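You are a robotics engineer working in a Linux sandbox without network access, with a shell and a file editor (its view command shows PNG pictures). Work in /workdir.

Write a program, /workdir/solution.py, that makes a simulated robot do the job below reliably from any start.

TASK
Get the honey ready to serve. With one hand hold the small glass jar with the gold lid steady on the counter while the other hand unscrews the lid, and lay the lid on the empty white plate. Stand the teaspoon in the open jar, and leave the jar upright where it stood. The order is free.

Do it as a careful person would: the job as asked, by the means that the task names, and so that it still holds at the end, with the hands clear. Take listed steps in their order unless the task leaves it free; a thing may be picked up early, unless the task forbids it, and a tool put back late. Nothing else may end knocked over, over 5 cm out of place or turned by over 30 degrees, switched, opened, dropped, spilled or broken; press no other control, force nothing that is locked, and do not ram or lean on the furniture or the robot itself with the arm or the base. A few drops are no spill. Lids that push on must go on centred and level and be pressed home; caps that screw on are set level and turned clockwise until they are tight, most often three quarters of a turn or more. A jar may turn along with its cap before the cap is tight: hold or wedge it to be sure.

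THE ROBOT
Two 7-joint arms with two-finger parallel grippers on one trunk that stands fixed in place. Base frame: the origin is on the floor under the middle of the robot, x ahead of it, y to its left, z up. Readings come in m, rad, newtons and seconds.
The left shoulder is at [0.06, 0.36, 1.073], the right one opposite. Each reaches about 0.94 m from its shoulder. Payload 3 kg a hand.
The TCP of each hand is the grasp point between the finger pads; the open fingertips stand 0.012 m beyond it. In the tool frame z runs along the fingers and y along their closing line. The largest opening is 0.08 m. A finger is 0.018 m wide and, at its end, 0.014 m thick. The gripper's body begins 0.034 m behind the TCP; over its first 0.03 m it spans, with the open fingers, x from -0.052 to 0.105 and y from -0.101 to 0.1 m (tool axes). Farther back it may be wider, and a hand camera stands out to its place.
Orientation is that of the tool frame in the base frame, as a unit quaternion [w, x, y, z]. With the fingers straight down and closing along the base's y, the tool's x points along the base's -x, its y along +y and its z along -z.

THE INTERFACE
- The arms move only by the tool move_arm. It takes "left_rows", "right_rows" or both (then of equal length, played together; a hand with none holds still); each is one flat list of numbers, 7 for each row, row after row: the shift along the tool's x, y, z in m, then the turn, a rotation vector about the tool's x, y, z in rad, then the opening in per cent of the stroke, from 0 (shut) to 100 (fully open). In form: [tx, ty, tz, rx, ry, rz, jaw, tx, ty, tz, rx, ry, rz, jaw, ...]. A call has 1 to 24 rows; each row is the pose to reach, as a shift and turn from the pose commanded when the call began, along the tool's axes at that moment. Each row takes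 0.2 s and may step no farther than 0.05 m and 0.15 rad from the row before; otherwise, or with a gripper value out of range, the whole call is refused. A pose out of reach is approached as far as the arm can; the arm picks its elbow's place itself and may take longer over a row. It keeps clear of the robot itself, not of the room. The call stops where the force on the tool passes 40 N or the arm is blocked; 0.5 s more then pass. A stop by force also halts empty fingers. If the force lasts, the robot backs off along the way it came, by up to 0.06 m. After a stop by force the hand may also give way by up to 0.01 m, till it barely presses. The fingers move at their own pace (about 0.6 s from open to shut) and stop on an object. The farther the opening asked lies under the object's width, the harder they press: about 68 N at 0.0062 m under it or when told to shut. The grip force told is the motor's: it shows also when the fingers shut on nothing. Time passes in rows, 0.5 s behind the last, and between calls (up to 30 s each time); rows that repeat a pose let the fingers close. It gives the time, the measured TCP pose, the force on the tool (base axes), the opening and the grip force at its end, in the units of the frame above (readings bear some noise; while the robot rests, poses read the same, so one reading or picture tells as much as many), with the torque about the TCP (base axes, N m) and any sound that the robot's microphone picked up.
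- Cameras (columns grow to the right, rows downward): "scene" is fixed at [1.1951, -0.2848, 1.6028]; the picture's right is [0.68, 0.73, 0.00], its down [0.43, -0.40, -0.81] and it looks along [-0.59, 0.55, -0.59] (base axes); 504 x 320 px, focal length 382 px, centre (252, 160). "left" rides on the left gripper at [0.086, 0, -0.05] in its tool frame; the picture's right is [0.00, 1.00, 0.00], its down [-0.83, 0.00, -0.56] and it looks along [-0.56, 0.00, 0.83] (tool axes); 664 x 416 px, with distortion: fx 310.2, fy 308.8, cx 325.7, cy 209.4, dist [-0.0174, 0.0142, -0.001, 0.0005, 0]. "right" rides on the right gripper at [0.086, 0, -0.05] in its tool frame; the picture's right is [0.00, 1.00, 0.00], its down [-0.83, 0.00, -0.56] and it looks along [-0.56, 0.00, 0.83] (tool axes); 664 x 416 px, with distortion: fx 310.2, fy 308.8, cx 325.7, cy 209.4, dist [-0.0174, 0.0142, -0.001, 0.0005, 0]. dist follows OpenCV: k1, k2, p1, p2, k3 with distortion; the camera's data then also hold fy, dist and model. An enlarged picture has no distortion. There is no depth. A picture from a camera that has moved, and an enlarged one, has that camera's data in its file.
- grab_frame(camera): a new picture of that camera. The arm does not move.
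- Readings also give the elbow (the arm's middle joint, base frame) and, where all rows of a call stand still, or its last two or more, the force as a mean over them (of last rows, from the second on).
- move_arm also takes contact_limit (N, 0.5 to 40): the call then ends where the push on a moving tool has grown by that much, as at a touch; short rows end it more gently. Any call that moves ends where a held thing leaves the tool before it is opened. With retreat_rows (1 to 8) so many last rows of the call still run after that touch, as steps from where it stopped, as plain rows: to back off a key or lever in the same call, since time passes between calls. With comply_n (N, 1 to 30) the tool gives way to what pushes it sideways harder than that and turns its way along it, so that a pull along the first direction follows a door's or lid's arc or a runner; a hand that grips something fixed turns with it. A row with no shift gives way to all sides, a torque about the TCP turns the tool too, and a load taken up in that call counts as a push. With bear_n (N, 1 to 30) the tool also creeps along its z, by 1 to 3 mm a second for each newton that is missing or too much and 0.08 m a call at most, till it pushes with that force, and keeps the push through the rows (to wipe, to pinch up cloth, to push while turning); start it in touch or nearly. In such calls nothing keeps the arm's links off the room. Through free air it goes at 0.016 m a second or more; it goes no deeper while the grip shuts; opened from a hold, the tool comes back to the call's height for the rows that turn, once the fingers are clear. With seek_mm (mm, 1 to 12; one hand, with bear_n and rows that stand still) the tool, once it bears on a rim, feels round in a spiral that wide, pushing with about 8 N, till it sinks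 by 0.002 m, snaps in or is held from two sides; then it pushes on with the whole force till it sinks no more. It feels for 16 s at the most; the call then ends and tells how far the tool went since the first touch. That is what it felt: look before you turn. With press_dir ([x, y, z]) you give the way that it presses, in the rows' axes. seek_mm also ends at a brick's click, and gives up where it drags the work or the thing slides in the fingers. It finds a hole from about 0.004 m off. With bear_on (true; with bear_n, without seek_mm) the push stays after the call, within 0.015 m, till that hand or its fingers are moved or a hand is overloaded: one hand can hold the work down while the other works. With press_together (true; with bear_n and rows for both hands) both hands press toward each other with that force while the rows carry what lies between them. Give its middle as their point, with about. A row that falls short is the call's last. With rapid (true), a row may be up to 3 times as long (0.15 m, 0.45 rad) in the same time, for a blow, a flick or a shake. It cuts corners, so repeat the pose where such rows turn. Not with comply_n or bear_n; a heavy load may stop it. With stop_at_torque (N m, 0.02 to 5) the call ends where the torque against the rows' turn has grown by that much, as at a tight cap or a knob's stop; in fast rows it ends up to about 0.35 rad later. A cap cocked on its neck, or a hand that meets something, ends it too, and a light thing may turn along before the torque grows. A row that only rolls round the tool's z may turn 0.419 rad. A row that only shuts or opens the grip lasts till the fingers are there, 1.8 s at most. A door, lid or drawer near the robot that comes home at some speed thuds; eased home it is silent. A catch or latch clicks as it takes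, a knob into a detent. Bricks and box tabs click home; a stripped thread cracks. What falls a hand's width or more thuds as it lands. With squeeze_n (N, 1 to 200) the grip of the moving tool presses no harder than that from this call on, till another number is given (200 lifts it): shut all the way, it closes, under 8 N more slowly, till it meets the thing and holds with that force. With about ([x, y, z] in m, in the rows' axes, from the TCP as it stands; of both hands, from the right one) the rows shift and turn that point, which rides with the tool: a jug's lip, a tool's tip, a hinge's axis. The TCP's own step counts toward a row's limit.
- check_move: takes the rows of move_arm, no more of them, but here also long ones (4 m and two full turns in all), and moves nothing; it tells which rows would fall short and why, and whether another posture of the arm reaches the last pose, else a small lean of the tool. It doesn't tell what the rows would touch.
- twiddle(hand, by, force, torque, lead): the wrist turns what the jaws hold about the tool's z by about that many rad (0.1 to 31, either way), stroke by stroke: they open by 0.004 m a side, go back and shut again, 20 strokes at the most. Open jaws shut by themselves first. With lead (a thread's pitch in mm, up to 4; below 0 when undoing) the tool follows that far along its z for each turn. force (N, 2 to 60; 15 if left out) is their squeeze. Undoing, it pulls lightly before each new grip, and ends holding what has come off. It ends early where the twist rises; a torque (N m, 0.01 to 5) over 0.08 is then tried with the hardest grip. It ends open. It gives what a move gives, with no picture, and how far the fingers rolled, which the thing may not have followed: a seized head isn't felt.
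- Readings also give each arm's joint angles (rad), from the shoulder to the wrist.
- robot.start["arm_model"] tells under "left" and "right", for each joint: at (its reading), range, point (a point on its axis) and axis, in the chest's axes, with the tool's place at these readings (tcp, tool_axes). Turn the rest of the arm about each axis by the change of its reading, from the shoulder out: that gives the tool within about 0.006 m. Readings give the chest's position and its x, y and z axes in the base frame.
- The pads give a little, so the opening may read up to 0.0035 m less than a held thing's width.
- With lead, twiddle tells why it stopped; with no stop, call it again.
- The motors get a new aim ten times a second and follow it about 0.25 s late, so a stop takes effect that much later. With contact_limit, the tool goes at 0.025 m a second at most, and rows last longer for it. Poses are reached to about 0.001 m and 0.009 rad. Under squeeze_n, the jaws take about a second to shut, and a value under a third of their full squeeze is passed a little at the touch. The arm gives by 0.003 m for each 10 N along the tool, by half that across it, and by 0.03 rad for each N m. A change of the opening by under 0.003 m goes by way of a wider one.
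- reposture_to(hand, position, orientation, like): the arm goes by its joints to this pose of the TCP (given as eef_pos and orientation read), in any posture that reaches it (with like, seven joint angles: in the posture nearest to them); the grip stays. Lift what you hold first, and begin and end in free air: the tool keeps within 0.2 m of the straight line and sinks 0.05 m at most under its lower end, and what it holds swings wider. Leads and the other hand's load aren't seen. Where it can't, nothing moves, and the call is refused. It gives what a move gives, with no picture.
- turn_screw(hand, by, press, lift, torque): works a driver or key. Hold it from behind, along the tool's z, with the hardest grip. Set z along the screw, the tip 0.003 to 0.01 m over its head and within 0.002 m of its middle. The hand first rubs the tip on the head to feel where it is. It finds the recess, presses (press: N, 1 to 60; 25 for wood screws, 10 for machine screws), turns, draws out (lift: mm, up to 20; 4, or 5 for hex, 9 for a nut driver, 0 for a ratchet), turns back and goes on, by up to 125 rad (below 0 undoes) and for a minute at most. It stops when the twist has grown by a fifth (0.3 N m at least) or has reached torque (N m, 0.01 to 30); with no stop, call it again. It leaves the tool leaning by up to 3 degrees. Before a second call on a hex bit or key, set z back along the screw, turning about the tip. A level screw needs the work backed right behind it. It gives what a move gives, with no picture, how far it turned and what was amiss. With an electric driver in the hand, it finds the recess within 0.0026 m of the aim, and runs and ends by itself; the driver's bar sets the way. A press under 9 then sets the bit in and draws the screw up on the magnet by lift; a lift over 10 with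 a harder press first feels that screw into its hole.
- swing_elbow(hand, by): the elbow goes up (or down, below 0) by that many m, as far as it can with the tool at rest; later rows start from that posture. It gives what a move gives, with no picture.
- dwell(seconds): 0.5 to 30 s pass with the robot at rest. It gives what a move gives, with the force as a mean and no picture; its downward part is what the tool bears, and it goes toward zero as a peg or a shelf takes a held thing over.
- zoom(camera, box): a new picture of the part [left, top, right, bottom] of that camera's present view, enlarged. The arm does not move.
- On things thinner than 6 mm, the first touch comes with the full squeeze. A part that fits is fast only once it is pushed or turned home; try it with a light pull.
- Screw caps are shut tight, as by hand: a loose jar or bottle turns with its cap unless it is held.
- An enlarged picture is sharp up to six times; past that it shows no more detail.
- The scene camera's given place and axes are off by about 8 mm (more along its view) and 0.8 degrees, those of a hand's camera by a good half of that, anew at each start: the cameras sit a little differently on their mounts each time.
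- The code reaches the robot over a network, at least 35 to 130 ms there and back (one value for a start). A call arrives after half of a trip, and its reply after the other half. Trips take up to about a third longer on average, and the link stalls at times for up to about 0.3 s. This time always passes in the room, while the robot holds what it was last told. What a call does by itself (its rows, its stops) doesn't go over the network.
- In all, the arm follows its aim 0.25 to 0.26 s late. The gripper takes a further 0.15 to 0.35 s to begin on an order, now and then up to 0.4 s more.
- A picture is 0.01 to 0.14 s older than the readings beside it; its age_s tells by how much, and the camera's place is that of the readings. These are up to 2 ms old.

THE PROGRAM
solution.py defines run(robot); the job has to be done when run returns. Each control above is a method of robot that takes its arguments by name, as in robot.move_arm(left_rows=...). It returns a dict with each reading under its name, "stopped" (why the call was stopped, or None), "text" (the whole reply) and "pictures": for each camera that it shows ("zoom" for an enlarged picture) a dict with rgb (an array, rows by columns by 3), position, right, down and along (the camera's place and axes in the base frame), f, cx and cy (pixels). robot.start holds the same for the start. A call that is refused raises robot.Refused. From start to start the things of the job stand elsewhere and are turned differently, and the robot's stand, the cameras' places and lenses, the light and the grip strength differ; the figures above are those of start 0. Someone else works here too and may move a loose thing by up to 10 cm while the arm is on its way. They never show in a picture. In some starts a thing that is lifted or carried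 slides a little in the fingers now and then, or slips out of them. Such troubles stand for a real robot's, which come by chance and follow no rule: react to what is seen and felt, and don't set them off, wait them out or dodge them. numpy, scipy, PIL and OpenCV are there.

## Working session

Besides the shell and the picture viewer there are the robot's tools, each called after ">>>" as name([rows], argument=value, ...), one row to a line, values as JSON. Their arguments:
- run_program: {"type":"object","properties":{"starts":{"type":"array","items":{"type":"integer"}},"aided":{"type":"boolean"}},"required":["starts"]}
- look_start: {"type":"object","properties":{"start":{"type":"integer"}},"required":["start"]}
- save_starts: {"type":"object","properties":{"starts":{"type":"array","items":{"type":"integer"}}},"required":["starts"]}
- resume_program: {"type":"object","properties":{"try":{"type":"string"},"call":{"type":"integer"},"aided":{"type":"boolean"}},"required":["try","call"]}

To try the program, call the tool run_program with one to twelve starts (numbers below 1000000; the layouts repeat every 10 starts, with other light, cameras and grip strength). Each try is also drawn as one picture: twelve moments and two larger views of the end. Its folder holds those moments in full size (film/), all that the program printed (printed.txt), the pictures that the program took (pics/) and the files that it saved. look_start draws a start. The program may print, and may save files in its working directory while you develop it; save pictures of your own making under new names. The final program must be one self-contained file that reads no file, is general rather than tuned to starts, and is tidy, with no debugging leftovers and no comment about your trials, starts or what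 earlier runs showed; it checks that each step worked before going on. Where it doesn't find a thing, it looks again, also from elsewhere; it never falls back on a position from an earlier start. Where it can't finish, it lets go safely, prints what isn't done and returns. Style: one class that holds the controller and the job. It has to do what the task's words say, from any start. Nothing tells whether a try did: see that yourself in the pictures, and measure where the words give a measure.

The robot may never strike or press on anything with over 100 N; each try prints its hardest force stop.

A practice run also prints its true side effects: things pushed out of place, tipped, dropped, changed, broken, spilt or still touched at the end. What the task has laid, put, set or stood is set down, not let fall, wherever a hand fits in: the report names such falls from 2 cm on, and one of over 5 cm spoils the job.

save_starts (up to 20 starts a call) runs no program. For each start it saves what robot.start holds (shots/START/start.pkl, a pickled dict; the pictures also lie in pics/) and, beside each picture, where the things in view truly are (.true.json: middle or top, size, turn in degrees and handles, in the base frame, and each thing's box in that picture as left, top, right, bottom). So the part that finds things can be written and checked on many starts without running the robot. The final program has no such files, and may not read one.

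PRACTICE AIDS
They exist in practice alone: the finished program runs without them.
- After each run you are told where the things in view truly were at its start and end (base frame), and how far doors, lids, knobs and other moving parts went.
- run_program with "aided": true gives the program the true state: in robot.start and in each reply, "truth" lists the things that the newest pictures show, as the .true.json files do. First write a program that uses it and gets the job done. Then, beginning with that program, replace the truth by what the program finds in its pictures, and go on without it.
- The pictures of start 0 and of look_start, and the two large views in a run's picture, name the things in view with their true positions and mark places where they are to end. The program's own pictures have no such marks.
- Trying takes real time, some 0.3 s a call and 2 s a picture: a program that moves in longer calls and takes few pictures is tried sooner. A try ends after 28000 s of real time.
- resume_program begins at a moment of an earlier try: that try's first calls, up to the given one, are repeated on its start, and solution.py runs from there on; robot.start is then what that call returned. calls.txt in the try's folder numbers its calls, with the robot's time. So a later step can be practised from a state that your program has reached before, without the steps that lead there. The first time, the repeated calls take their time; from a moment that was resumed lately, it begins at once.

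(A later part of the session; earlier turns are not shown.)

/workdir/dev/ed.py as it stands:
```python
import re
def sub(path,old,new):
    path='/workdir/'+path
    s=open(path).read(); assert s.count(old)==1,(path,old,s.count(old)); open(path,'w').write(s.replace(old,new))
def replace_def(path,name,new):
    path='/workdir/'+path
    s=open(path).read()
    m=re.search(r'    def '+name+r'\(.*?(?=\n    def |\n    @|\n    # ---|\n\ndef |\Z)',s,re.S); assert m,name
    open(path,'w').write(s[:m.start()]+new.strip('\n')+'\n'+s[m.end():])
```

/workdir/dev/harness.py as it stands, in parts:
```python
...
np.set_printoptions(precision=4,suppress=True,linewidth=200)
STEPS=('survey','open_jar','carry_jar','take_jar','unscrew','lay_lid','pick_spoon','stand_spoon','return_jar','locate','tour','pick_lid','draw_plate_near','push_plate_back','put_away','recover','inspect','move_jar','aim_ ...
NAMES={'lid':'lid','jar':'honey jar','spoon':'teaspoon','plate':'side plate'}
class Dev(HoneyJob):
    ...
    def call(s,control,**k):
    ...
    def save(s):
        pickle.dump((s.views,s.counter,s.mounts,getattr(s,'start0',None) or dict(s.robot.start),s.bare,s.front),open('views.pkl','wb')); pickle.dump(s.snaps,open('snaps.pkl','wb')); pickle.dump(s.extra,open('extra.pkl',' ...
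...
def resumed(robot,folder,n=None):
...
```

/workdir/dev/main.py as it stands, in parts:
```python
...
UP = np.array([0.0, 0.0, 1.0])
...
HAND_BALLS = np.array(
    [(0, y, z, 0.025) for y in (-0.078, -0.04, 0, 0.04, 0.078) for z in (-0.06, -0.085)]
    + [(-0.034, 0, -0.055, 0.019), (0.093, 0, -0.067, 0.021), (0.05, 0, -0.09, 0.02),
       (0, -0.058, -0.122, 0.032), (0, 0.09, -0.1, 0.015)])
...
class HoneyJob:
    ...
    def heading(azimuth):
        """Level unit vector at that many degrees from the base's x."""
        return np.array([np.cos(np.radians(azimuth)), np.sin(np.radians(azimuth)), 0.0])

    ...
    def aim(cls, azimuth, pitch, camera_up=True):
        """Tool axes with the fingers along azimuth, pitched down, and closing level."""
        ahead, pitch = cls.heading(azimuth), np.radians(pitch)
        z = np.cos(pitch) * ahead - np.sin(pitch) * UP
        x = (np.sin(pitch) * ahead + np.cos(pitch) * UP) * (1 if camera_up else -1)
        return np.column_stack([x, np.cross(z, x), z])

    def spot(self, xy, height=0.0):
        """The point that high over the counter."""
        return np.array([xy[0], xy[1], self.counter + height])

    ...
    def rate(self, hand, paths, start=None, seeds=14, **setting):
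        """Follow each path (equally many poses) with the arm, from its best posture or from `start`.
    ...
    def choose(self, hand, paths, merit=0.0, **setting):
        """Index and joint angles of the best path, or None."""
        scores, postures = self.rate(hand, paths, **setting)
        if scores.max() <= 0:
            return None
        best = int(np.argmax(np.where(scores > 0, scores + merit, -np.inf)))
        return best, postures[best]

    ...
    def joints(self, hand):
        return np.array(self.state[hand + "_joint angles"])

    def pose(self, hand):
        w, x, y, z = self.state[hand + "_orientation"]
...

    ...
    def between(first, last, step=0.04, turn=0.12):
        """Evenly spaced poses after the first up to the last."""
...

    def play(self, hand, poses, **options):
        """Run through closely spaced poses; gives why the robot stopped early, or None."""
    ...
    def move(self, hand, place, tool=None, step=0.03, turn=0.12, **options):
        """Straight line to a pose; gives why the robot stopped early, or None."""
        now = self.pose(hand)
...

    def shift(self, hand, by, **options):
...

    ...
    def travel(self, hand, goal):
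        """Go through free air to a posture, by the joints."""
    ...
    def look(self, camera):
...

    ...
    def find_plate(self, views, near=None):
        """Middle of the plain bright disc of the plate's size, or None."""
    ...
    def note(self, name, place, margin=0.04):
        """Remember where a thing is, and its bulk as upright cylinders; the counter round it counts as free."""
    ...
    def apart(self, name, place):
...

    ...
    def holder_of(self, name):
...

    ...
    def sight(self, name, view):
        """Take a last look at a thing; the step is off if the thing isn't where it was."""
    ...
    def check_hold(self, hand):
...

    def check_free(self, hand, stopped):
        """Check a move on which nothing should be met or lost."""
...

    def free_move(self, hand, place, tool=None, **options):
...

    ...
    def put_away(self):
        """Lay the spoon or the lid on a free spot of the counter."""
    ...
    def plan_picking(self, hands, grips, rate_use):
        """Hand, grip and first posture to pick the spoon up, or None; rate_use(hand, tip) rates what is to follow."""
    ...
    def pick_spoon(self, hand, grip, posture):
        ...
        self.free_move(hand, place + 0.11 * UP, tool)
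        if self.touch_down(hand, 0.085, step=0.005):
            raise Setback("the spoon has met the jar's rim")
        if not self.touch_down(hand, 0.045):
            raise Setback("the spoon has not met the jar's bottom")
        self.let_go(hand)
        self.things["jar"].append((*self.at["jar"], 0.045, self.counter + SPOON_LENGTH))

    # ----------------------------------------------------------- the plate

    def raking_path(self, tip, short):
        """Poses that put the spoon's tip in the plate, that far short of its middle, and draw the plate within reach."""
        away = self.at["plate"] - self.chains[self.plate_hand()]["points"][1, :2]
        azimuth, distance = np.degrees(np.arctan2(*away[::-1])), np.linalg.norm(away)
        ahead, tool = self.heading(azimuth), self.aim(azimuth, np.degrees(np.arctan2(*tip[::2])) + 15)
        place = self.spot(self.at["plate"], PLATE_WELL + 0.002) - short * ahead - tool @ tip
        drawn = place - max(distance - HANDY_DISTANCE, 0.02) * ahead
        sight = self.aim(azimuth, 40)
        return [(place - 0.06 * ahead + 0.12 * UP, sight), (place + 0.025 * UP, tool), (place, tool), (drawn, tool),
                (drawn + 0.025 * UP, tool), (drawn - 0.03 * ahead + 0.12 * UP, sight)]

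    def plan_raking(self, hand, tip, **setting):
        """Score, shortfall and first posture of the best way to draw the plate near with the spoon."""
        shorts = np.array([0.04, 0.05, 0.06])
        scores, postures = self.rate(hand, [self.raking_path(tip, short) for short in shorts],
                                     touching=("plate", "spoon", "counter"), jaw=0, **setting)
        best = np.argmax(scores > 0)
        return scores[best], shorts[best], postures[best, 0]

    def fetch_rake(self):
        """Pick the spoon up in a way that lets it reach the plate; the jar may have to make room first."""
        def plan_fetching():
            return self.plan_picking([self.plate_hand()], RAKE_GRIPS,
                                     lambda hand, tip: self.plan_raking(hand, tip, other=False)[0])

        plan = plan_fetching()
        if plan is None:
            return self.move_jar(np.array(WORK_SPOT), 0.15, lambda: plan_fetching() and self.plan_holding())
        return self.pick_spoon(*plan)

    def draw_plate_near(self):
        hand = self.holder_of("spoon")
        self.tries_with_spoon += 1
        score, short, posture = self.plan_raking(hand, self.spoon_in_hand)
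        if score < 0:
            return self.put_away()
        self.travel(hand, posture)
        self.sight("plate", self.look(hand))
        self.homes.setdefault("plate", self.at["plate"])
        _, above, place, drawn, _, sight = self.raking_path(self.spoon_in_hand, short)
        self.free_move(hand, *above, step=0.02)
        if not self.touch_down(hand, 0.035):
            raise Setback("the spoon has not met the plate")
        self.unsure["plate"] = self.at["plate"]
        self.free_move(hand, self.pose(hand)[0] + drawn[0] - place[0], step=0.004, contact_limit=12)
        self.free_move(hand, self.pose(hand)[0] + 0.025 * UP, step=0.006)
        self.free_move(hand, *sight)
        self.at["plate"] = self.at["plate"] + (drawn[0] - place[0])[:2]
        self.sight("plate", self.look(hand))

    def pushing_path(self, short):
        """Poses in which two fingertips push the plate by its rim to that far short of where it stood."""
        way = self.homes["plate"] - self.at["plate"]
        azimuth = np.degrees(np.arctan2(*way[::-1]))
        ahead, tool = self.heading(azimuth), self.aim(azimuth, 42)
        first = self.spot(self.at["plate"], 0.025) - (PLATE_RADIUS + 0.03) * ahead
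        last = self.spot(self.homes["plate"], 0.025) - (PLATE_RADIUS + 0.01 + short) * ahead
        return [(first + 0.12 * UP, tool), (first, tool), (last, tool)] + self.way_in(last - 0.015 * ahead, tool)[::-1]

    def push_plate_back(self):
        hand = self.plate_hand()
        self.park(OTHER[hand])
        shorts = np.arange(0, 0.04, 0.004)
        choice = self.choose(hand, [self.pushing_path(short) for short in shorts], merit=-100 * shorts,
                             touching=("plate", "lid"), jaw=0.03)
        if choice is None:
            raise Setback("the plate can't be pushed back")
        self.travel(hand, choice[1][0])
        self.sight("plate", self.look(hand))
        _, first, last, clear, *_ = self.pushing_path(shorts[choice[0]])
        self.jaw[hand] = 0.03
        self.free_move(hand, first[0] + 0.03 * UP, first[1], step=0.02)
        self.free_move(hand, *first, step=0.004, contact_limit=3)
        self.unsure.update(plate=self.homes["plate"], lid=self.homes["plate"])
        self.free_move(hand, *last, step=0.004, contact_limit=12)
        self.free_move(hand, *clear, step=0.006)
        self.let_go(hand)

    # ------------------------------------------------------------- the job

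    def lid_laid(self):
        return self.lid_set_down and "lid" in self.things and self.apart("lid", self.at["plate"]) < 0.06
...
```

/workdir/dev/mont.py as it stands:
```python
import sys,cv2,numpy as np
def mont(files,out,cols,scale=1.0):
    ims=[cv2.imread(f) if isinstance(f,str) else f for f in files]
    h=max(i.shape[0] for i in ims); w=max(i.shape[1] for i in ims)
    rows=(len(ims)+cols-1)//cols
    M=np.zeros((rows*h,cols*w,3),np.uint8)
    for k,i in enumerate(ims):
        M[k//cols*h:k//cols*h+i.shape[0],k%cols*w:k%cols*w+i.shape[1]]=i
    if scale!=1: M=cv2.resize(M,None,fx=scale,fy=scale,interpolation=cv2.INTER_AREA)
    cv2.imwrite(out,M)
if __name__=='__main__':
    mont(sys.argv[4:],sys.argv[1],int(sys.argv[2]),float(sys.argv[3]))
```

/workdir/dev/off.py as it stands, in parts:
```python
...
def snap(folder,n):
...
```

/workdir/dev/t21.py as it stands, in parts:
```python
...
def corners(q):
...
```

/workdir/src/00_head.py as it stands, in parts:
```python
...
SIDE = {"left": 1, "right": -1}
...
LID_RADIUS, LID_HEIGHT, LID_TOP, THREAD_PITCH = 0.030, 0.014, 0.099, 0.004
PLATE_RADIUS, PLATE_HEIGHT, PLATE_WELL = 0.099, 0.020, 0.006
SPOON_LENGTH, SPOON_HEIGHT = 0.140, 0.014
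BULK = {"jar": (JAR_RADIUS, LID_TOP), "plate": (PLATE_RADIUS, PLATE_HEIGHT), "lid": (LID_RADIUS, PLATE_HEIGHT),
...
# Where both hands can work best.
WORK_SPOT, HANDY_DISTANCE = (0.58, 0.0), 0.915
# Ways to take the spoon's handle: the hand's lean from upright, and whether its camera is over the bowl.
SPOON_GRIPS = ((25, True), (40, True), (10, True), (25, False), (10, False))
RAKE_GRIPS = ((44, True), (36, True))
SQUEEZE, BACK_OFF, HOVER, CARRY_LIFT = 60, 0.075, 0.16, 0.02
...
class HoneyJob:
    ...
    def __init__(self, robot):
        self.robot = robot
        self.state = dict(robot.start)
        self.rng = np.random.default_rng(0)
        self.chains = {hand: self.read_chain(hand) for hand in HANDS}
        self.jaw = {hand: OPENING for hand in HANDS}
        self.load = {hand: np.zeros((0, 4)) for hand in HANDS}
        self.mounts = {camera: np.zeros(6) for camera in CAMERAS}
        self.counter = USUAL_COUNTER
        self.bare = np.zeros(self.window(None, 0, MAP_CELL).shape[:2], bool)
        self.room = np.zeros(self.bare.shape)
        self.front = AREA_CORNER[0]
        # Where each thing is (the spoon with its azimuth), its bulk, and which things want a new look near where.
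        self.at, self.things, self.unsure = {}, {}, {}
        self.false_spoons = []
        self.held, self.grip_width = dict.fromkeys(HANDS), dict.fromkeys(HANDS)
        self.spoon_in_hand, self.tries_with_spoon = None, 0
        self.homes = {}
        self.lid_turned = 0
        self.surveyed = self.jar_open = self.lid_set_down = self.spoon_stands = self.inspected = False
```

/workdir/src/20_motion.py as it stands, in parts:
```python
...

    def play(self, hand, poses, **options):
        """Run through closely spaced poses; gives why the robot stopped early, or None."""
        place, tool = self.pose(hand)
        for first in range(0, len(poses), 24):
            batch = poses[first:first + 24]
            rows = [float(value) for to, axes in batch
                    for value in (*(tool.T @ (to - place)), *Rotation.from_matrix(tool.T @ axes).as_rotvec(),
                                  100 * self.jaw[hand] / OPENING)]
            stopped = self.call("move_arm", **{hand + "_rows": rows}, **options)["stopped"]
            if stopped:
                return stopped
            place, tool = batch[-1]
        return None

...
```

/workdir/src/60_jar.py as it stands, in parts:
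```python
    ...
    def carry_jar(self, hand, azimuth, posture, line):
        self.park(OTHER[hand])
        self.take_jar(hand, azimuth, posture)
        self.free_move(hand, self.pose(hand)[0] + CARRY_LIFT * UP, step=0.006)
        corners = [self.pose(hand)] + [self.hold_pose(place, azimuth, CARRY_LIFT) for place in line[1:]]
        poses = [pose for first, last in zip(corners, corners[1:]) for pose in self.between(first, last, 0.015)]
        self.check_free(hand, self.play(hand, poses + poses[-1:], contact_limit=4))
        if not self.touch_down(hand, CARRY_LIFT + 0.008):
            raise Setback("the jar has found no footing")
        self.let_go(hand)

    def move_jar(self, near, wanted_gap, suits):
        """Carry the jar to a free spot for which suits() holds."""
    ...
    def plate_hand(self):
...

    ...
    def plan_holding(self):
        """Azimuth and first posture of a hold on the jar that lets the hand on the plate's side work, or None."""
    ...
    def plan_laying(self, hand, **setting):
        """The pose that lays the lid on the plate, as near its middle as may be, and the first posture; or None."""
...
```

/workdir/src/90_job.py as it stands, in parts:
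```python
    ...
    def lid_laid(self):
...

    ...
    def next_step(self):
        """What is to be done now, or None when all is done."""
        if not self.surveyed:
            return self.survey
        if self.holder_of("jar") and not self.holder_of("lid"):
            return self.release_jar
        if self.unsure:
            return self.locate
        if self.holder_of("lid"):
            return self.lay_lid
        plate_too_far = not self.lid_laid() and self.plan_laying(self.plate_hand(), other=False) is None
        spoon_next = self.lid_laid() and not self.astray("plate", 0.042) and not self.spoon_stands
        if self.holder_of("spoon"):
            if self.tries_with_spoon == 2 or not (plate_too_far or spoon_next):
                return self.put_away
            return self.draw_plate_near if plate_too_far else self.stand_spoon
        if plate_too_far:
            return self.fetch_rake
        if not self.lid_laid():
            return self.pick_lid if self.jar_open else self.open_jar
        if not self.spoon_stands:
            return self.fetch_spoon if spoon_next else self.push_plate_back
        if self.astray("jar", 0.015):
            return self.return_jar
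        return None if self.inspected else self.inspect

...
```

>>> resume_program(try="027_start2", call=67, aided=true)

```text
start 2: the program ran to its end; ended at 205 s after 59 calls; force stops 2, the hardest at 51 N; side effects: none; picture: runs/037_start2/film.png
truly, at the start (base frame, m): honey jar middle [0.844, 0.137, 0.973], turned -74.0 degrees; side plate middle [1.112, 0.196, 0.935], turned 111.0 degrees; teaspoon middle [0.677, -0.071, 0.932], turned -54.0 degrees; honey jar top [0.844, 0.137, 0.929], turned -74.0 degrees
truly, at the end (base frame, m): honey jar middle [0.799, 0.042, 0.973], turned -74.0 degrees; side plate middle [1.137, 0.286, 0.935], turned 112.0 degrees; teaspoon middle [1.052, 0.023, 0.933], turned 115.0 degrees; honey jar top [0.799, 0.042, 0.929], turned -74.0 degrees; lid middle [0.799, 0.042, 1.017], turned -74.0 degrees; middle unit top drawer middle [0.795, 0.207, 0.77], slid to 0.0 (shut 0.0, open 0.48); orange middle [1.214, 0.682, 1.051], turned -51.0 degrees
truly, parts that move: middle unit top drawer slides from 0 (shut) to 480 (open) mm: 0 at the start, 0 to 0 on the way, 0 at the end
uch [0.9547 0.1576 1.0021] [0.9547 0.1578 1.0021] F [-0.6, 0.2, -0.2] [0.0, 0.0, 0.03] spoon [0.0254 0.0003 0.0354] plate [1.112 0.196 0.935] 111.0 0
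press [0.9546 0.1578 1.0008] F [4.6, -2.9, 9.5] [-0.08, 0.25, 0.14] spoon [0.0253 0.0007 0.0354] plate [1.112 0.196 0.935] 111.0 0
swing [0.9576 0.1529 0.9977] F [0.4, -0.1, 0.5] [-0.05, -0.03, 0.01] spoon [-0.054  -0.0348  0.1608] plate [1.112 0.196 0.935] 112.0 0
[-0.099  1.246  0.752  0.93   0.281  0.    -2.154]
up [0.9577 0.1532 1.0251] F [0.1, -0.4, -0.6] [-0.03, 0.0, 0.0] spoon [-0.0433 -0.058   0.1706] plate [1.112 0.196 0.935] 112.0 0
gap 0.018377525548207152
touch [0.9666 0.2246 1.0045] [0.9678 0.2242 1.0054] F [-0.3, 0.0, -0.2] [-0.01, 0.02, 0.01] spoon [-0.1167  0.0184  0.1971] plate [1.137 0.286 0.935] 112.0 0
press [0.9665 0.2247 0.9971] F [-0.9, -0.6, 0.2] [0.0, 0.01, 0.02] spoon [-0.1195  0.0258  0.1927] plate [1.137 0.286 0.935] 112.0 0
swing [0.9809 0.2367 0.9971] F [-0.7, -0.2, 0.9] [0.0, -0.02, -0.02] spoon [-0.1371  0.0195  0.1888] plate [1.137 0.286 0.935] 112.0 0
[-0.063  1.379  0.618  0.45   0.093  0.576 -2.229]
up [0.98   0.2374 1.024 ] F [-0.8, -0.1, 0.0] [0.01, -0.01, -0.01] spoon [-0.1326 -0.0014  0.2046] plate [1.137 0.286 0.935] 112.0 0
gap -0.0007880188029183444
touch [0.9836 0.2342 1.0021] [0.9832 0.2347 1.0017] F [-0.2, -0.1, -0.8] [0.03, 0.01, -0.01] spoon [-0.1365 -0.0875  0.1673] plate [1.137 0.286 0.935] 112.0 0
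press [0.9846 0.2345 0.9999] F [1.9, -2.0, 8.4] [-0.01, 0.57, 0.08] spoon [-0.1378 -0.0851  0.1659] plate [1.137 0.286 0.935] 112.0 0
swing [0.9875 0.2332 0.9975] F [-0.1, -0.8, 2.5] [0.06, 0.17, -0.02] spoon [-0.1402 -0.0792  0.163 ] plate [1.137 0.286 0.935] 112.0 0
[-0.124  1.354  0.754  0.705  0.129  0.11  -2.028]
up [0.9885 0.2338 1.0238] F [-0.2, -0.1, 0.2] [-0.02, 0.01, -0.01] spoon [-0.1294 -0.1022  0.1718] plate [1.137 0.286 0.935] 112.0 0
gap 0.018377525548207152
touch [0.9897 0.302  1.0045] [0.9871 0.3018 1.0159] F [-0.8, 0.4, 1.1] [0.02, -0.02, 0.01] spoon [-0.2063 -0.0022  0.2151] plate [1.137 0.286 0.935] 112.0 0
press [0.9879 0.302  0.9966] F [0.0, 0.1, 0.3] [0.02, 0.02, 0.01] spoon [-0.2128  0.0141  0.2013] plate [1.137 0.286 0.935] 112.0 0
swing [0.9879 0.302  0.9966] F [-0.1, 0.1, -0.8] [0.0, 0.01, 0.01] spoon [-0.2128  0.0141  0.2013] plate [1.137 0.286 0.935] 112.0 0
[-0.15   1.382  0.675  0.468 -0.005  0.555 -2.18 ]
up [0.9878 0.3017 1.023 ] F [-0.3, 0.2, -0.3] [0.05, 0.05, 0.01] spoon [-0.2078 -0.0072  0.216 ] plate [1.137 0.286 0.935] 112.0 0
```

```bash
cd /workdir/dev && cut -c1-250 ../runs/037_start2/log.txt | sed -n 10,32p; cat > t28.py <<'EOF'
from off import *
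j,views=snap('027_start2',67); h='left'; tip=j.spoon_in_hand; d=np.array([np.sin(np.radians(44)),0,np.cos(np.radians(44))])
def rake_tool(j,d,az,off,down,lam):
    D=j.aim(az+off,down)[:,2]; F=UP+lam*j.heading(az+off+90)
    y=F-(F@D)*D; y=y/np.linalg.norm(y)
    return np.column_stack([D,y,np.cross(D,y)])@np.column_stack([d,[0,1,0],np.cross(d,[0,1,0])]).T, D
pl=j.at['plate']; away=pl-j.chains[h]['points'][1,:2]; az=np.degrees(np.arctan2(*away[::-1])); a=j.heading(az)
for off,down,lam in itertools.product((15,25,35),(30,33,36),(-0.1,-0.2)):
    tool,D=rake_tool(j,d,az,off,down,lam); paths=[]
    for end in (50,60,70):
      for s in (-1,1):
        out=lambda th:j.heading(az+180-s*th)
        C=lambda th,hh:j.spot(pl,hh+0.0145)+0.047*out(25)+0.033*out(th)+0.018*D-tool@tip
        paths.append([(C(25,0.07)-0.06*a,tool),(C(25,0.03),tool),(C(25,0.006),tool),(C(end,0.006),tool),(C(end,0.035),tool)])
    gap=((C(25,0.006)+HAND_BALLS[:,:3]@tool.T)[:,2]-HAND_BALLS[:,3]).min()-j.counter
    sc,po=j.rate(h,paths,seeds=10,touching=('plate','spoon','counter'),jaw=0.008,other=False)
    print(off,down,lam,'gap %.3f'%gap,sc.round(2),po[:,3,3].round(2), 'pitch %.0f zaz %.0f'%(np.degrees(-np.arcsin(tool[2,2])),np.degrees(np.arctan2(tool[1,2],tool[0,2]))-az), tool[2].round(2))
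EOF
python3 t28.py
```

```text
[71 145s] move_arm left {} p [0.9546 0.1568 1.0199] F [0.7, -1.3, -0.9] T [-0.06, -0.03, 0.01] w 0.0069 clr [0.067 0.006] 
[71 145s]    TRUTH teaspoon [0.992 0.161 0.997] 18.0 94
[72 146s] move_arm left {} p [0.9548 0.1579 1.0021] F [0.1, -0.5, 0.7] T [0.02, 0.0, 0.01] w 0.0069 clr [ 0.052 -0.011] 
[72 146s]    TRUTH teaspoon [0.992 0.162 0.98 ] 18.0 95
[75 149s] move_arm left {} p [0.9546 0.1578 1.0009] F [4.5, -1.8, 9.1] T [-0.04, 0.23, 0.11] w 0.0069 clr [ 0.051 -0.011] 
[78 152s] move_arm left {} p [0.9568 0.1557 0.9952] F [-0.4, 1.0, 2.7] T [-0.19, 0.23, 0.06] w 0.0 clr [ 0.051 -0.016] ['stops so far: 1, the hardest at 51 N', 'stopped in row 7 (left hand): the force on the tool passed its limit a']
[78 152s]    TRUTH teaspoon [1.038 0.05  0.941] 90.0 153
[79 154s]    TRUTH teaspoon [1.052 0.023 0.933] 115.0 176
[81 156s] move_arm left {} p [0.9575 0.1534 1.0095] F [0.1, 0.0, 0.0] T [0.02, 0.02, -0.02] w 0.0 clr [ 0.06  -0.005] ['stops so far: 1, the hardest at 51 N']
[82 157s] move_arm left {} p [0.9577 0.1532 1.0252] F [1.3, 0.5, 0.7] T [-0.02, 0.01, -0.02] w 0.0 clr [0.069 0.01 ] ['stops so far: 1, the hardest at 51 N']
[85 160s] move_arm left {} p [0.966  0.2251 1.0201] F [0.4, -0.2, 0.4] T [-0.02, 0.01, 0.0] w 0.0 clr [0.108 0.007] ['stops so far: 1, the hardest at 51 N']
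[86 162s] move_arm left {} p [0.9678 0.2241 1.0051] F [1.1, 0.2, 0.6] T [0.05, 0.05, 0.01] w 0.0 clr [ 0.094 -0.011] ['stops so far: 1, the hardest at 51 N']
[86 162s]    TRUTH side plate [1.126 0.249 0.935] 112.0 0
[87 163s]    TRUTH side plate [1.137 0.286 0.935] 112.0 0
[89 165s] move_arm left {} p [0.9664 0.2247 0.9969] F [0.2, -0.8, -0.1] T [-0.01, -0.04, 0.01] w 0.0 clr [ 0.086 -0.016] ['stops so far: 1, the hardest at 51 N']
[92 169s] move_arm left {} p [0.9809 0.2366 0.9969] F [-0.5, -0.6, -0.6] T [0.02, 0.0, 0.0] w 0.0 clr [ 0.049 -0.016] ['stops so far: 1, the hardest at 51 N']
[95 172s] move_arm left {} p [0.9799 0.2375 1.0093] F [-0.8, -0.1, -0.1] T [0.02, 0.0, 0.01] w 0.0 clr [ 0.069 -0.004] ['stops so far: 1, the hardest at 51 N']
[96 173s] move_arm left {} p [0.98   0.2373 1.0241] F [-0.2, -0.1, 0.0] T [-0.01, 0.0, 0.01] w 0.0 clr [0.074 0.008] ['stops so far: 1, the hardest at 51 N']
[99 176s] move_arm left {} p [0.9839 0.2333 1.0199] F [0.5, -0.2, 0.5] T [0.03, 0.03, 0.01] w 0.0 clr [0.058 0.008] ['stops so far: 1, the hardest at 51 N']
[100 178s] move_arm left {} p [0.9833 0.2348 1.0017] F [-0.3, 0.4, -0.3] T [0.03, -0.03, -0.01] w 0.0 clr [ 0.042 -0.011] ['stops so far: 1, the hardest at 51 N']
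[103 181s] move_arm left {} p [0.9847 0.2345 0.9998] F [1.6, -2.0, 8.3] T [-0.13, 0.54, 0.18] w 0.0 clr [ 0.041 -0.015] ['stops so far: 1, the hardest at 51 N']
[106 184s] move_arm left {} p [0.9879 0.2318 0.997 ] F [-0.1, -0.4, 0.0] T [0.0, 0.01, 0.05] w 0.0 clr [ 0.042 -0.016] ['stops so far: 2, the hardest at 51 N', 'stopped in row 7 (left hand): the force on the tool passed its limit a']
[109 187s] move_arm left {} p [0.9883 0.2335 1.0095] F [0.3, 0.4, -0.1] T [-0.02, 0.0, 0.0] w 0.0 clr [ 0.052 -0.006] ['stops so far: 2, the hardest at 51 N']
15 30 -0.1 gap 0.003 [ 2.3   2.    2.09  1.71  1.78 -1.  ] [0.87 0.78 0.79 0.67 0.68 0.  ] pitch 25 zaz -35 [-0.28  0.86 -0.43]
15 30 -0.2 gap 0.009 [ 2.1   1.69  1.83 -1.   -1.   -1.  ] [0.79 0.66 0.7  0.   0.   0.  ] pitch 30 zaz -36 [-0.21  0.84 -0.5 ]
15 33 -0.1 gap 0.011 [ 2.07  1.65  1.8  -1.   -1.   -1.  ] [0.79 0.64 0.69 0.   0.   0.  ] pitch 27 zaz -36 [-0.31  0.83 -0.46]
15 33 -0.2 gap 0.017 [ 1.73 -1.   -1.   -1.   -1.   -1.  ] [0.67 0.   0.   0.   0.   0.  ] pitch 32 zaz -38 [-0.24  0.82 -0.53]
15 36 -0.1 gap 0.019 [ 1.75 -1.   -1.   -1.   -1.   -1.  ] [0.67 0.   0.   0.   0.   0.  ] pitch 29 zaz -37 [-0.34  0.8  -0.49]
15 36 -0.2 gap 0.025 [-1. -1. -1. -1. -1. -1.] [0. 0. 0. 0. 0. 0.] pitch 34 zaz -39 [-0.27  0.79 -0.56]
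25 30 -0.1 gap 0.003 [2.21 2.38 2.17 2.18 1.89 1.9 ] [0.88 0.89 0.81 0.82 0.71 0.72] pitch 25 zaz -25 [-0.28  0.86 -0.43]
25 30 -0.2 gap 0.009 [2.24 2.24 2.01 2.   1.65 1.61] [0.83 0.84 0.75 0.75 0.63 0.62] pitch 30 zaz -26 [-0.21  0.84 -0.5 ]
25 33 -0.1 gap 0.011 [2.22 2.22 1.98 1.98 1.59 1.57] [0.82 0.83 0.74 0.75 0.61 0.6 ] pitch 27 zaz -26 [-0.31  0.83 -0.46]
25 33 -0.2 gap 0.017 [ 2.1   2.    1.79  1.64 -1.   -1.  ] [0.77 0.75 0.67 0.62 0.   0.  ] pitch 32 zaz -28 [-0.24  0.82 -0.53]
25 36 -0.1 gap 0.019 [ 2.1   2.01  1.79  1.64 -1.   -1.  ] [0.77 0.75 0.67 0.62 0.   0.  ] pitch 29 zaz -27 [-0.34  0.8  -0.49]
25 36 -0.2 gap 0.025 [ 1.75 -1.   -1.   -1.   -1.   -1.  ] [0.65 0.   0.   0.   0.   0.  ] pitch 34 zaz -29 [-0.27  0.79 -0.56]
35 30 -0.1 gap 0.003 [ 1.89  2.07  1.65  2.07 -1.    1.81] [0.77 0.86 0.67 0.78 0.   0.67] pitch 25 zaz -15 [-0.28  0.86 -0.43]
35 30 -0.2 gap 0.009 [ 2.01  2.29  1.7   2.05 -1.    1.65] [0.73 0.83 0.62 0.75 0.   0.61] pitch 30 zaz -16 [-0.21  0.84 -0.5 ]
35 33 -0.1 gap 0.011 [ 1.93  2.24  1.61  1.99 -1.    1.54] [0.7  0.82 0.63 0.73 0.   0.57] pitch 27 zaz -16 [-0.31  0.83 -0.46]
35 33 -0.2 gap 0.017 [ 1.92  2.06 -1.    1.74 -1.   -1.  ] [0.7  0.76 0.   0.64 0.   0.  ] pitch 32 zaz -18 [-0.24  0.82 -0.53]
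35 36 -0.1 gap 0.019 [ 1.87  2.03 -1.    1.7  -1.   -1.  ] [0.68 0.75 0.   0.63 0.   0.  ] pitch 29 zaz -17 [-0.34  0.8  -0.49]
35 36 -0.2 gap 0.025 [ 1.64  1.8  -1.   -1.   -1.   -1.  ] [0.6  0.66 0.   0.   0.   0.  ] pitch 34 zaz -19 [-0.27  0.79 -0.56]
```

```bash
cd /workdir && cat > solution.py <<'EOF'
import sys; sys.path.insert(0,'/workdir/dev')
from harness import *
def rake_tool(j,d,az,off,down,lam):
    D=j.aim(az+off,down)[:,2]; F=UP+lam*j.heading(az+off+90)
    y=F-(F@D)*D; y=y/np.linalg.norm(y)
    return np.column_stack([D,y,np.cross(D,y)])@np.column_stack([d,[0,1,0],np.cross(d,[0,1,0])]).T, D
def run(robot):
    j=resumed(robot,'027_start2',67); h='left'; tip=j.spoon_in_hand; d=np.array([np.sin(np.radians(44)),0,np.cos(np.radians(44))])
    def st(tag):
        r=j.call('dwell',seconds=0.6); j.call('grab_frame',camera='scene'); c,yaw,tilt=j.T['teaspoon']; p,t=j.pose(h); v=t.T@(c-p)
        print(tag,p,'F',r[h+'_ft_force'],r[h+'_torque'],'spoon',v,'plate',*j.T['side plate']); j.check_hold(h)
    first=True
    for s in (-1,1,-1,1):
        pl=j.T['side plate'][0][:2]; away=pl-j.chains[h]['points'][1,:2]; az=np.degrees(np.arctan2(*away[::-1])); a=j.heading(az)
        out=lambda th:j.heading(az+180-s*th)
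        tool,D=rake_tool(j,d,az,25,34,-0.16)
        C=lambda th,hh:j.spot(pl,hh+0.0145)+0.047*out(25)+0.033*out(th)+0.018*D-tool@tip
        if first:
            sc,po=j.rate(h,[[(C(25,0.07)-0.06*a,tool),(C(25,0.03),tool)]],start=np.array([-0.3,1,0.6,1.3,0.3,0.2,-2.4]),touching=('plate','spoon','counter'),jaw=0.008)
            j.travel(h,po[0,0]); first=False
        j.move(h,C(25,0.03),tool,step=0.015)
        j.move(h,C(25,0.013),tool,step=0.003,contact_limit=7); st('touch')
        j.move(h,C(25,0.006),tool,step=0.002,contact_limit=7); st('press')
        j.play(h,[(C(th,0.006),tool) for th in np.linspace(25,65,9)],contact_limit=7); st('swing')
        j.shift(h,0.012*UP,step=0.002); j.shift(h,0.015*UP,step=0.006); st('up')
    j.save()
EOF
```

```text
(no output)
```

>>> resume_program(try="027_start2", call=67, aided=true)

```text
start 2: the program ran to its end; ended at 210 s after 59 calls; force stops 0; side effects: side plate was pushed out of place; teaspoon is still touched; picture: runs/038_start2/film.png
truly, at the start (base frame, m): honey jar middle [0.844, 0.137, 0.973], turned -74.0 degrees; side plate middle [1.112, 0.196, 0.935], turned 111.0 degrees; teaspoon middle [0.677, -0.071, 0.932], turned -54.0 degrees; honey jar top [0.844, 0.137, 0.929], turned -74.0 degrees
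truly, at the end (base frame, m): honey jar middle [0.799, 0.042, 0.973], turned -74.0 degrees; side plate middle [1.08, 0.18, 0.935], turned 71.0 degrees; teaspoon middle [1.002, 0.24, 1.001], turned 26.0 degrees; honey jar top [0.799, 0.042, 0.929], turned -74.0 degrees; lid middle [0.799, 0.042, 1.017], turned -74.0 degrees; middle unit top drawer middle [0.795, 0.207, 0.77], slid to 0.0 (shut 0.0, open 0.48)
truly, parts that move: middle unit top drawer slides from 0 (shut) to 480 (open) mm: 0 at the start, 0 to 0 on the way, 0 at the end
touch [0.9568 0.1571 1.0057] F [-0.8, 0.0, -0.5] [-0.01, 0.03, 0.02] spoon [ 0.026  -0.0001  0.0362] plate [1.112 0.196 0.935] 111.0 0
press [0.9582 0.1587 1.0014] F [1.0, 0.2, 2.8] [0.08, -0.24, 0.0] spoon [0.0263 0.0012 0.0357] plate [1.112 0.196 0.935] 111.0 0
swing [0.9699 0.1413 0.9985] F [0.3, 0.5, 1.4] [0.07, -0.12, 0.03] spoon [0.0272 0.0011 0.033 ] plate [1.112 0.196 0.935] 111.0 0
up [0.9699 0.1407 1.0258] F [-0.3, 0.8, 1.1] [0.01, -0.01, 0.02] spoon [0.027  0.001  0.0333] plate [1.112 0.196 0.935] 111.0 0
touch [0.9676 0.2245 1.0073] F [0.6, 0.4, 0.9] [0.05, 0.02, -0.01] spoon [0.0275 0.0005 0.0336] plate [1.112 0.196 0.935] 111.0 0
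press [0.9686 0.2257 1.002 ] F [1.0, -1.3, 3.4] [0.0, -0.27, -0.09] spoon [0.027 0.001 0.033] plate [1.111 0.195 0.936] 110.0 2
swing [0.9831 0.2381 0.998 ] F [0.4, -1.3, 3.0] [0.02, -0.3, -0.12] spoon [0.027  0.002  0.0335] plate [1.096 0.188 0.94 ] 89.0 6
up [0.9819 0.2387 1.0229] F [-1.8, -0.2, -1.1] [0.02, 0.04, 0.01] spoon [0.0271 0.0013 0.0332] plate [1.096 0.187 0.935] 90.0 0
touch [0.9409 0.1505 1.0066] F [-0.2, 0.3, -0.1] [0.0, 0.06, 0.0] spoon [0.0267 0.0009 0.0332] plate [1.096 0.187 0.935] 90.0 0
press [0.9424 0.1513 1.0005] F [0.8, 0.7, 2.2] [0.05, -0.21, -0.01] spoon [0.0268 0.001  0.0336] plate [1.096 0.187 0.935] 90.0 0
swing [0.9532 0.133  0.9979] F [-0.3, 0.3, 0.0] [0.0, -0.02, 0.01] spoon [0.028  0.0008 0.0308] plate [1.095 0.189 0.935] 92.0 0
up [0.9541 0.1332 1.0252] F [-0.3, -0.2, -0.9] [-0.01, 0.02, 0.01] spoon [0.0288 0.0006 0.0306] plate [1.095 0.189 0.935] 92.0 0
touch [0.9522 0.2191 1.006 ] F [0.5, -1.1, 1.1] [0.01, -0.18, -0.06] spoon [0.0279 0.0002 0.0309] plate [1.095 0.189 0.935] 92.0 0
press [0.952  0.2197 1.0009] F [0.8, 0.3, 2.9] [0.04, -0.21, -0.05] spoon [0.0283 0.0008 0.0308] plate [1.094 0.189 0.94 ] 92.0 6
swing [0.9688 0.2321 0.9999] F [0.0, -0.8, 2.8] [0.06, -0.27, -0.1] spoon [0.0281 0.0009 0.0311] plate [1.079 0.181 0.94 ] 70.0 5
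up [0.9682 0.2322 1.0245] F [0.8, -0.8, -0.9] [0.01, -0.01, -0.02] spoon [0.028  0.0006 0.0312] plate [1.08  0.18  0.935] 71.0 0
```

```bash
cd /workdir && cat > solution.py <<'EOF'
import sys; sys.path.insert(0,'/workdir/dev')
from harness import *
def path(j,tip,side,sweep,off,down):
    away=j.at['plate']-j.chains['left']['points'][1,:2]; az=np.degrees(np.arctan2(*away[::-1]))
    first=15+sweep/4
    out=lambda th:j.heading(az+180-side*th)
    D=j.aim(az+off,down)[:,2]; F=UP-0.25*out(first+sweep/2)
    y=F-(F@D)*D; y/=np.linalg.norm(y); d=tip-[-0.005,0,0.008]; d/=np.linalg.norm(d); up=np.cross([0,1,0],d)
    tool=np.column_stack([D,y,np.cross(D,y)])@np.column_stack([d,[0,1,0],-up]).T
    edge=tip-0.018*d+0.005*up
    C=lambda th,hh:(j.spot(j.at['plate'],hh+0.0145)+0.05*out(first)+0.037*out(th)-tool@edge,tool)
    return [C(first,0.05),C(first,0.022)]+[C(th,0.009) for th in first+np.linspace(0,sweep,5)]+[C(first+sweep,0.05)]
def run(robot):
    j=resumed(robot,'027_start2',67); h='left'; tip=j.spoon_in_hand
    def st(tag):
        r=j.call('dwell',seconds=0.6); j.call('grab_frame',camera='scene'); c,yaw,tilt=j.T['teaspoon']; p,t=j.pose(h); v=t.T@(c-p)
        print(tag,'F',r[h+'_ft_force'],'spoon',v,'plate',*j.T['side plate'],'dist %.3f'%np.linalg.norm(j.T['side plate'][0][:2]-[0.06,0.36])); j.check_hold(h)
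    for k in range(8):
        j.note('plate',j.T['side plate'][0][:2]); side=1 if j.T['side plate'][1]>=111 else -1
        ways=list(itertools.product((25,40,60,80),(15,25,35),(32,35,38)))
        paths=[path(j,tip,side,*w) for w in ways]
        gaps=np.array([((P[2][0]+HAND_BALLS[:,:3]@P[2][1].T)[:,2]-HAND_BALLS[:,3]).min()-j.counter for P in paths])
        ok=np.flatnonzero(gaps>0.012)
        c=j.choose(h,[paths[n] for n in ok],merit=np.array([ways[n][0]/15 for n in ok]),touching=('plate','spoon','counter'),jaw=0.008,seeds=6,start=None if k==0 else j.joints(h))
        P=paths[ok[c[0]]]; print(side,ways[ok[c[0]]],gaps[ok[c[0]]].round(3))
        if k==0: j.travel(h,c[1][0])
        j.move(h,*P[0],step=0.015); j.move(h,*P[1],step=0.008)
        j.move(h,*P[2],step=0.002,contact_limit=7); st('  press')
        j.play(h,[q for a,b in zip(P[2:6],P[3:7]) for q in j.between(a,b,0.004)],contact_limit=7); st('  swing')
        j.shift(h,0.012*UP,step=0.002); j.move(h,*P[7],step=0.008); st('  up')
        if np.linalg.norm(j.T['side plate'][0][:2]-[0.06,0.36])<0.925: break
    j.save()
EOF
```

```text
(no output)
```

>>> resume_program(try="027_start2", call=67, aided=true)

```text
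start 2: the program ran to its end; ended at 277 s after 99 calls; force stops 0; side effects: side plate was pushed out of place; teaspoon is still touched; picture: runs/039_start2/film.png
truly, at the start (base frame, m): honey jar middle [0.844, 0.137, 0.973], turned -74.0 degrees; side plate middle [1.112, 0.196, 0.935], turned 111.0 degrees; teaspoon middle [0.677, -0.071, 0.932], turned -54.0 degrees; honey jar top [0.844, 0.137, 0.929], turned -74.0 degrees
truly, at the end (base frame, m): honey jar middle [0.799, 0.042, 0.973], turned -74.0 degrees; side plate middle [0.991, 0.218, 0.935], turned 83.0 degrees; teaspoon middle [0.963, 0.265, 1.017], turned 29.0 degrees; honey jar top [0.799, 0.042, 0.929], turned -74.0 degrees; lid middle [0.799, 0.042, 1.017], turned -74.0 degrees; middle unit top drawer middle [0.795, 0.207, 0.77], slid to 0.0 (shut 0.0, open 0.48)
truly, parts that move: middle unit top drawer slides from 0 (shut) to 480 (open) mm: 0 at the start, 0 to 0 on the way, 0 at the end
15 0.0358] plate [1.111 0.195 0.935] 110.0 0 dist 1.064
  swing F [-0.3, -1.3, 1.9] spoon [0.0253 0.0019 0.036 ] plate [1.104 0.19  0.935] 99.0 0 dist 1.058
  up F [0.0, -0.2, 0.1] spoon [0.0252 0.0009 0.0357] plate [1.104 0.19  0.935] 99.0 0 dist 1.058
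-1 (40, 15, 38) 0.018
  press F [1.4, -0.5, 4.1] spoon [0.0257 0.0016 0.0363] plate [1.104 0.19  0.935] 98.0 0 dist 1.058
  swing F [1.2, 1.8, 2.3] spoon [0.0257 0.002  0.0355] plate [1.101 0.193 0.935] 104.0 0 dist 1.054
  up F [-0.1, 0.2, 0.1] spoon [0.0257 0.0005 0.0357] plate [1.101 0.193 0.935] 104.0 0 dist 1.054
-1 (40, 15, 38) 0.018
  press F [1.4, 0.1, 3.1] spoon [0.0251 0.0006 0.0355] plate [1.101 0.193 0.935] 104.0 0 dist 1.054
  swing F [1.9, 0.8, 1.4] spoon [0.0253 0.002  0.0355] plate [1.09  0.207 0.935] 127.0 0 dist 1.041
  up F [-0.7, -0.4, -0.1] spoon [0.0255 0.0007 0.0356] plate [1.09  0.207 0.935] 127.0 0 dist 1.041
1 (60, 35, 32) 0.02
  press F [0.7, -0.2, 2.7] spoon [0.0249 0.0011 0.0352] plate [1.09  0.207 0.935] 127.0 0 dist 1.041
  swing F [-0.6, -1.0, 3.0] spoon [0.0251 0.0014 0.0346] plate [1.075 0.201 0.935] 106.0 0 dist 1.027
  up F [0.1, 0.8, -0.2] spoon [0.0255 0.0008 0.0348] plate [1.075 0.201 0.935] 106.0 0 dist 1.027
-1 (80, 15, 38) 0.015
  press F [1.6, -0.4, 2.6] spoon [0.0261 0.0008 0.0354] plate [1.075 0.201 0.935] 106.0 0 dist 1.027
  swing F [-0.3, 0.5, 3.0] spoon [0.0252 0.0014 0.0344] plate [1.06  0.214 0.935] 132.0 0 dist 1.011
  up F [-1.0, 0.3, -0.3] spoon [0.0254 0.0008 0.035 ] plate [1.06  0.214 0.935] 132.0 0 dist 1.011
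1 (80, 35, 32) 0.019
  press F [0.1, -1.1, 3.0] spoon [0.0249 0.0007 0.0345] plate [1.06  0.214 0.935] 132.0 0 dist 1.011
  swing F [0.3, -0.6, 2.0] spoon [0.0256 0.0021 0.0347] plate [1.031 0.21  0.935] 95.0 0 dist 0.983
  up F [0.1, 0.0, 0.5] spoon [0.0259 0.0011 0.0345] plate [1.031 0.21  0.935] 95.0 0 dist 0.983
-1 (80, 15, 38) 0.015
  press F [0.2, -0.2, 2.5] spoon [0.025  0.001  0.0344] plate [1.031 0.21  0.935] 95.0 0 dist 0.983
  swing F [0.9, 0.7, 0.8] spoon [0.0262 0.0012 0.0343] plate [1.018 0.222 0.935] 118.0 0 dist 0.968
  up F [-0.3, -0.1, -0.1] spoon [0.0253 0.0002 0.0342] plate [1.018 0.222 0.935] 118.0 0 dist 0.968
1 (80, 35, 32) 0.019
  press F [0.2, -0.7, 2.9] spoon [0.0253 0.0006 0.0341] plate [1.017 0.221 0.935] 117.0 0 dist 0.967
  swing F [-0.4, -0.6, 4.0] spoon [0.0254 0.0016 0.0337] plate [0.991 0.218 0.935] 83.0 0 dist 0.942
  up F [0.0, 0.3, -0.7] spoon [0.0254 0.0003 0.0344] plate [0.991 0.218 0.935] 83.0 0 dist 0.942
```

```bash
cd /workdir/dev && python3 -c "import scipy;print(scipy.__version__)" && cat > e1.py <<'EOF'
from ed import *
s=open('/workdir/src/80_plate.py').read()
tail=s[s.index('    def pushing_path'):]
head='''
    # ----------------------------------------------------------- the plate
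    # A plate that is beyond the hand's reach is walked nearer with the spoon, and pushed back with the lid on it.

    def swing_path(self, tip, side, sweep, slant, dip):
        """Poses in which the edge of the spoon's bowl tips the plate onto its foot and swings it round that point.

        The fingers close along the load, so that the spoon doesn't turn between them.
        """
        away = self.at["plate"] - self.chains[self.plate_hand()]["points"][1, :2]
        azimuth = np.degrees(np.arctan2(*away[::-1]))
        outward = [self.heading(azimuth + 180 - side * angle) for angle in 15 + sweep * np.linspace(0.25, 1.25, 5)]
        way = (tip - SPOON_PIVOT) / np.linalg.norm(tip - SPOON_PIVOT)
        load = np.sign(slant) * (UP - 0.25 * outward[2])
        tool = Rotation.align_vectors([self.aim(azimuth + slant, dip)[:, 2], load], [way, (0, 1, 0)],
                                      weights=[np.inf, 1])[0].as_matrix()
        bowl = tool @ (tip - 0.018 * way + 0.005 * np.cross((0, 1, 0), way))
        pivot = self.spot(self.at["plate"], BOWL_HALF_WIDTH) + PLATE_FOOT * outward[0]
        return [(pivot + 0.038 * outward[n] + height * UP - bowl, tool) for n, height
                in ((0, 0.05), (0, 0.022), *((n, 0.007) for n in range(5)), (4, 0.05))]

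    def plan_swing(self, hand, tip, side, widest, **setting):
        """Score, shape and first posture of the widest swing that the arm can make."""
        def over_counter(shape):
            place, tool = self.swing_path(tip, *shape)[2]
            return min(place[2] + HAND_BALLS[:, :3] @ tool[2] - HAND_BALLS[:, 3]) > self.counter + 0.012

        shapes = list(filter(over_counter, itertools.product(
            [side], widest * np.array([1, 0.75, 0.5, 0.3]), SIDE[hand] * np.array([15, 25, 35]), (32, 35, 38))))
        scores, postures = self.rate(hand, [self.swing_path(tip, *shape) for shape in shapes], seeds=6,
                                     touching=("plate", "spoon", "counter"), jaw=0, **setting)
        best = np.argmax((scores > 0) * (scores + [shape[1] / 15 for shape in shapes]))
        return scores[best], shapes[best], postures[best, 0]

    def fetch_lever(self):
        """Pick the spoon up in a way that lets it reach the plate; the jar may have to make room first."""
        def rate_swings(hand, tip):
            return min(self.plan_swing(hand, tip, side, 60, other=False)[0] for side in (-1, 1))

        def plan_fetching():
            return self.plan_picking([self.plate_hand()], [LEVER_GRIP], rate_swings)

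        plan = plan_fetching()
        if plan is None:
            return self.move_jar(np.array(WORK_SPOT), 0.15, lambda: plan_fetching() and self.plan_holding())
        return self.pick_spoon(*plan)

    def plate_too_far(self):
        return self.plan_laying(self.plate_hand(), other=False) is None

    def swing_plate(self):
        """Walk the plate one step nearer, on the side that undoes the turn it has got so far."""
        hand, side = self.holder_of("spoon"), 1 if self.plate_turned > 0 else -1
        self.tries_with_spoon += 1
        widest = min((abs(self.plate_turned) + 18 * self.plate_too_far()) / 0.5, 80)
        score, shape, posture = self.plan_swing(hand, self.spoon_in_hand, side, widest)
        if score < 0:
            return self.put_away()
        self.travel(hand, posture)
        self.sight("plate", self.look("scene"))
        before = self.at["plate"]
        self.homes.setdefault("plate", before)
        _, above, *swing, clear = self.swing_path(self.spoon_in_hand, *shape)
        self.free_move(hand, *above, step=0.008)
        self.unsure["plate"] = before
        poses = self.between(above, swing[0], 0.002) + self.along(swing, 0.004)
        self.check_free(hand, self.play(hand, poses, contact_limit=8))
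        self.free_move(hand, *clear, step=0.003)
        after = self.find_plate([self.look("scene")], before)
        if after is not None and np.linalg.norm(after - before) < 1.2 * PLATE_FOOT:
            self.note("plate", after)
            self.plate_turned -= side * np.degrees(2 * np.arcsin(self.apart("plate", before) / 2 / PLATE_FOOT))
            if self.apart("plate", before) > 0.005:
                self.tries_with_spoon = 0

'''
open('/workdir/src/80_plate.py','w').write(head+tail)
sub('src/00_head.py','PLATE_RADIUS, PLATE_HEIGHT, PLATE_WELL = 0.099, 0.020, 0.006','PLATE_RADIUS, PLATE_HEIGHT, PLATE_WELL, PLATE_FOOT = 0.099, 0.020, 0.006, 0.047')
sub('src/00_head.py','SPOON_LENGTH, SPOON_HEIGHT = 0.140, 0.014','SPOON_LENGTH, SPOON_HEIGHT, BOWL_HALF_WIDTH = 0.140, 0.014, 0.0145')
sub('src/00_head.py','WORK_SPOT, HANDY_DISTANCE = (0.58, 0.0), 0.915','WORK_SPOT = (0.58, 0.0)')
sub('src/00_head.py','RAKE_GRIPS = ((44, True), (36, True))','LEVER_GRIP, SPOON_PIVOT = (44, True), np.array([-0.005, 0.0, 0.008])')
sub('src/00_head.py','self.lid_turned = 0\n','self.lid_turned = self.plate_turned = 0\n')
sub('src/20_motion.py','    def play(self',"""    def along(self, corners, step):
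        \"\"\"Closely spaced poses through several corners, after the first.\"\"\"
        return [pose for first, last in zip(corners, corners[1:]) for pose in self.between(first, last, step)]

    def play(self""")
sub('src/60_jar.py',"poses = [pose for first, last in zip(corners, corners[1:]) for pose in self.between(first, last, 0.015)]","poses = self.along(corners, 0.015)")
sub('src/90_job.py','''        plate_too_far = not self.lid_laid() and self.plan_laying(self.plate_hand(), other=False) is None
''','''        plate_next = not self.lid_laid() and (abs(self.plate_turned) > 12 or self.plate_too_far())
''')
sub('src/90_job.py','not (plate_too_far or spoon_next)','not (plate_next or spoon_next)')
sub('src/90_job.py','''self.draw_plate_near if plate_too_far else self.stand_spoon
        if plate_too_far:
            return self.fetch_rake''','''self.swing_plate if plate_next else self.stand_spoon
        if plate_next:
            return self.fetch_lever''')
sub('dev/harness.py',"'draw_plate_near'","'swing_plate'")
sub('dev/harness.py',"'fetch_rake'","'fetch_lever'")
EOF
python3 e1.py && bash build.sh && cd .. && echo "import sys; sys.path.insert(0,'/workdir/dev'); from harness import run" > solution.py
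```

```text
1.16.1
```

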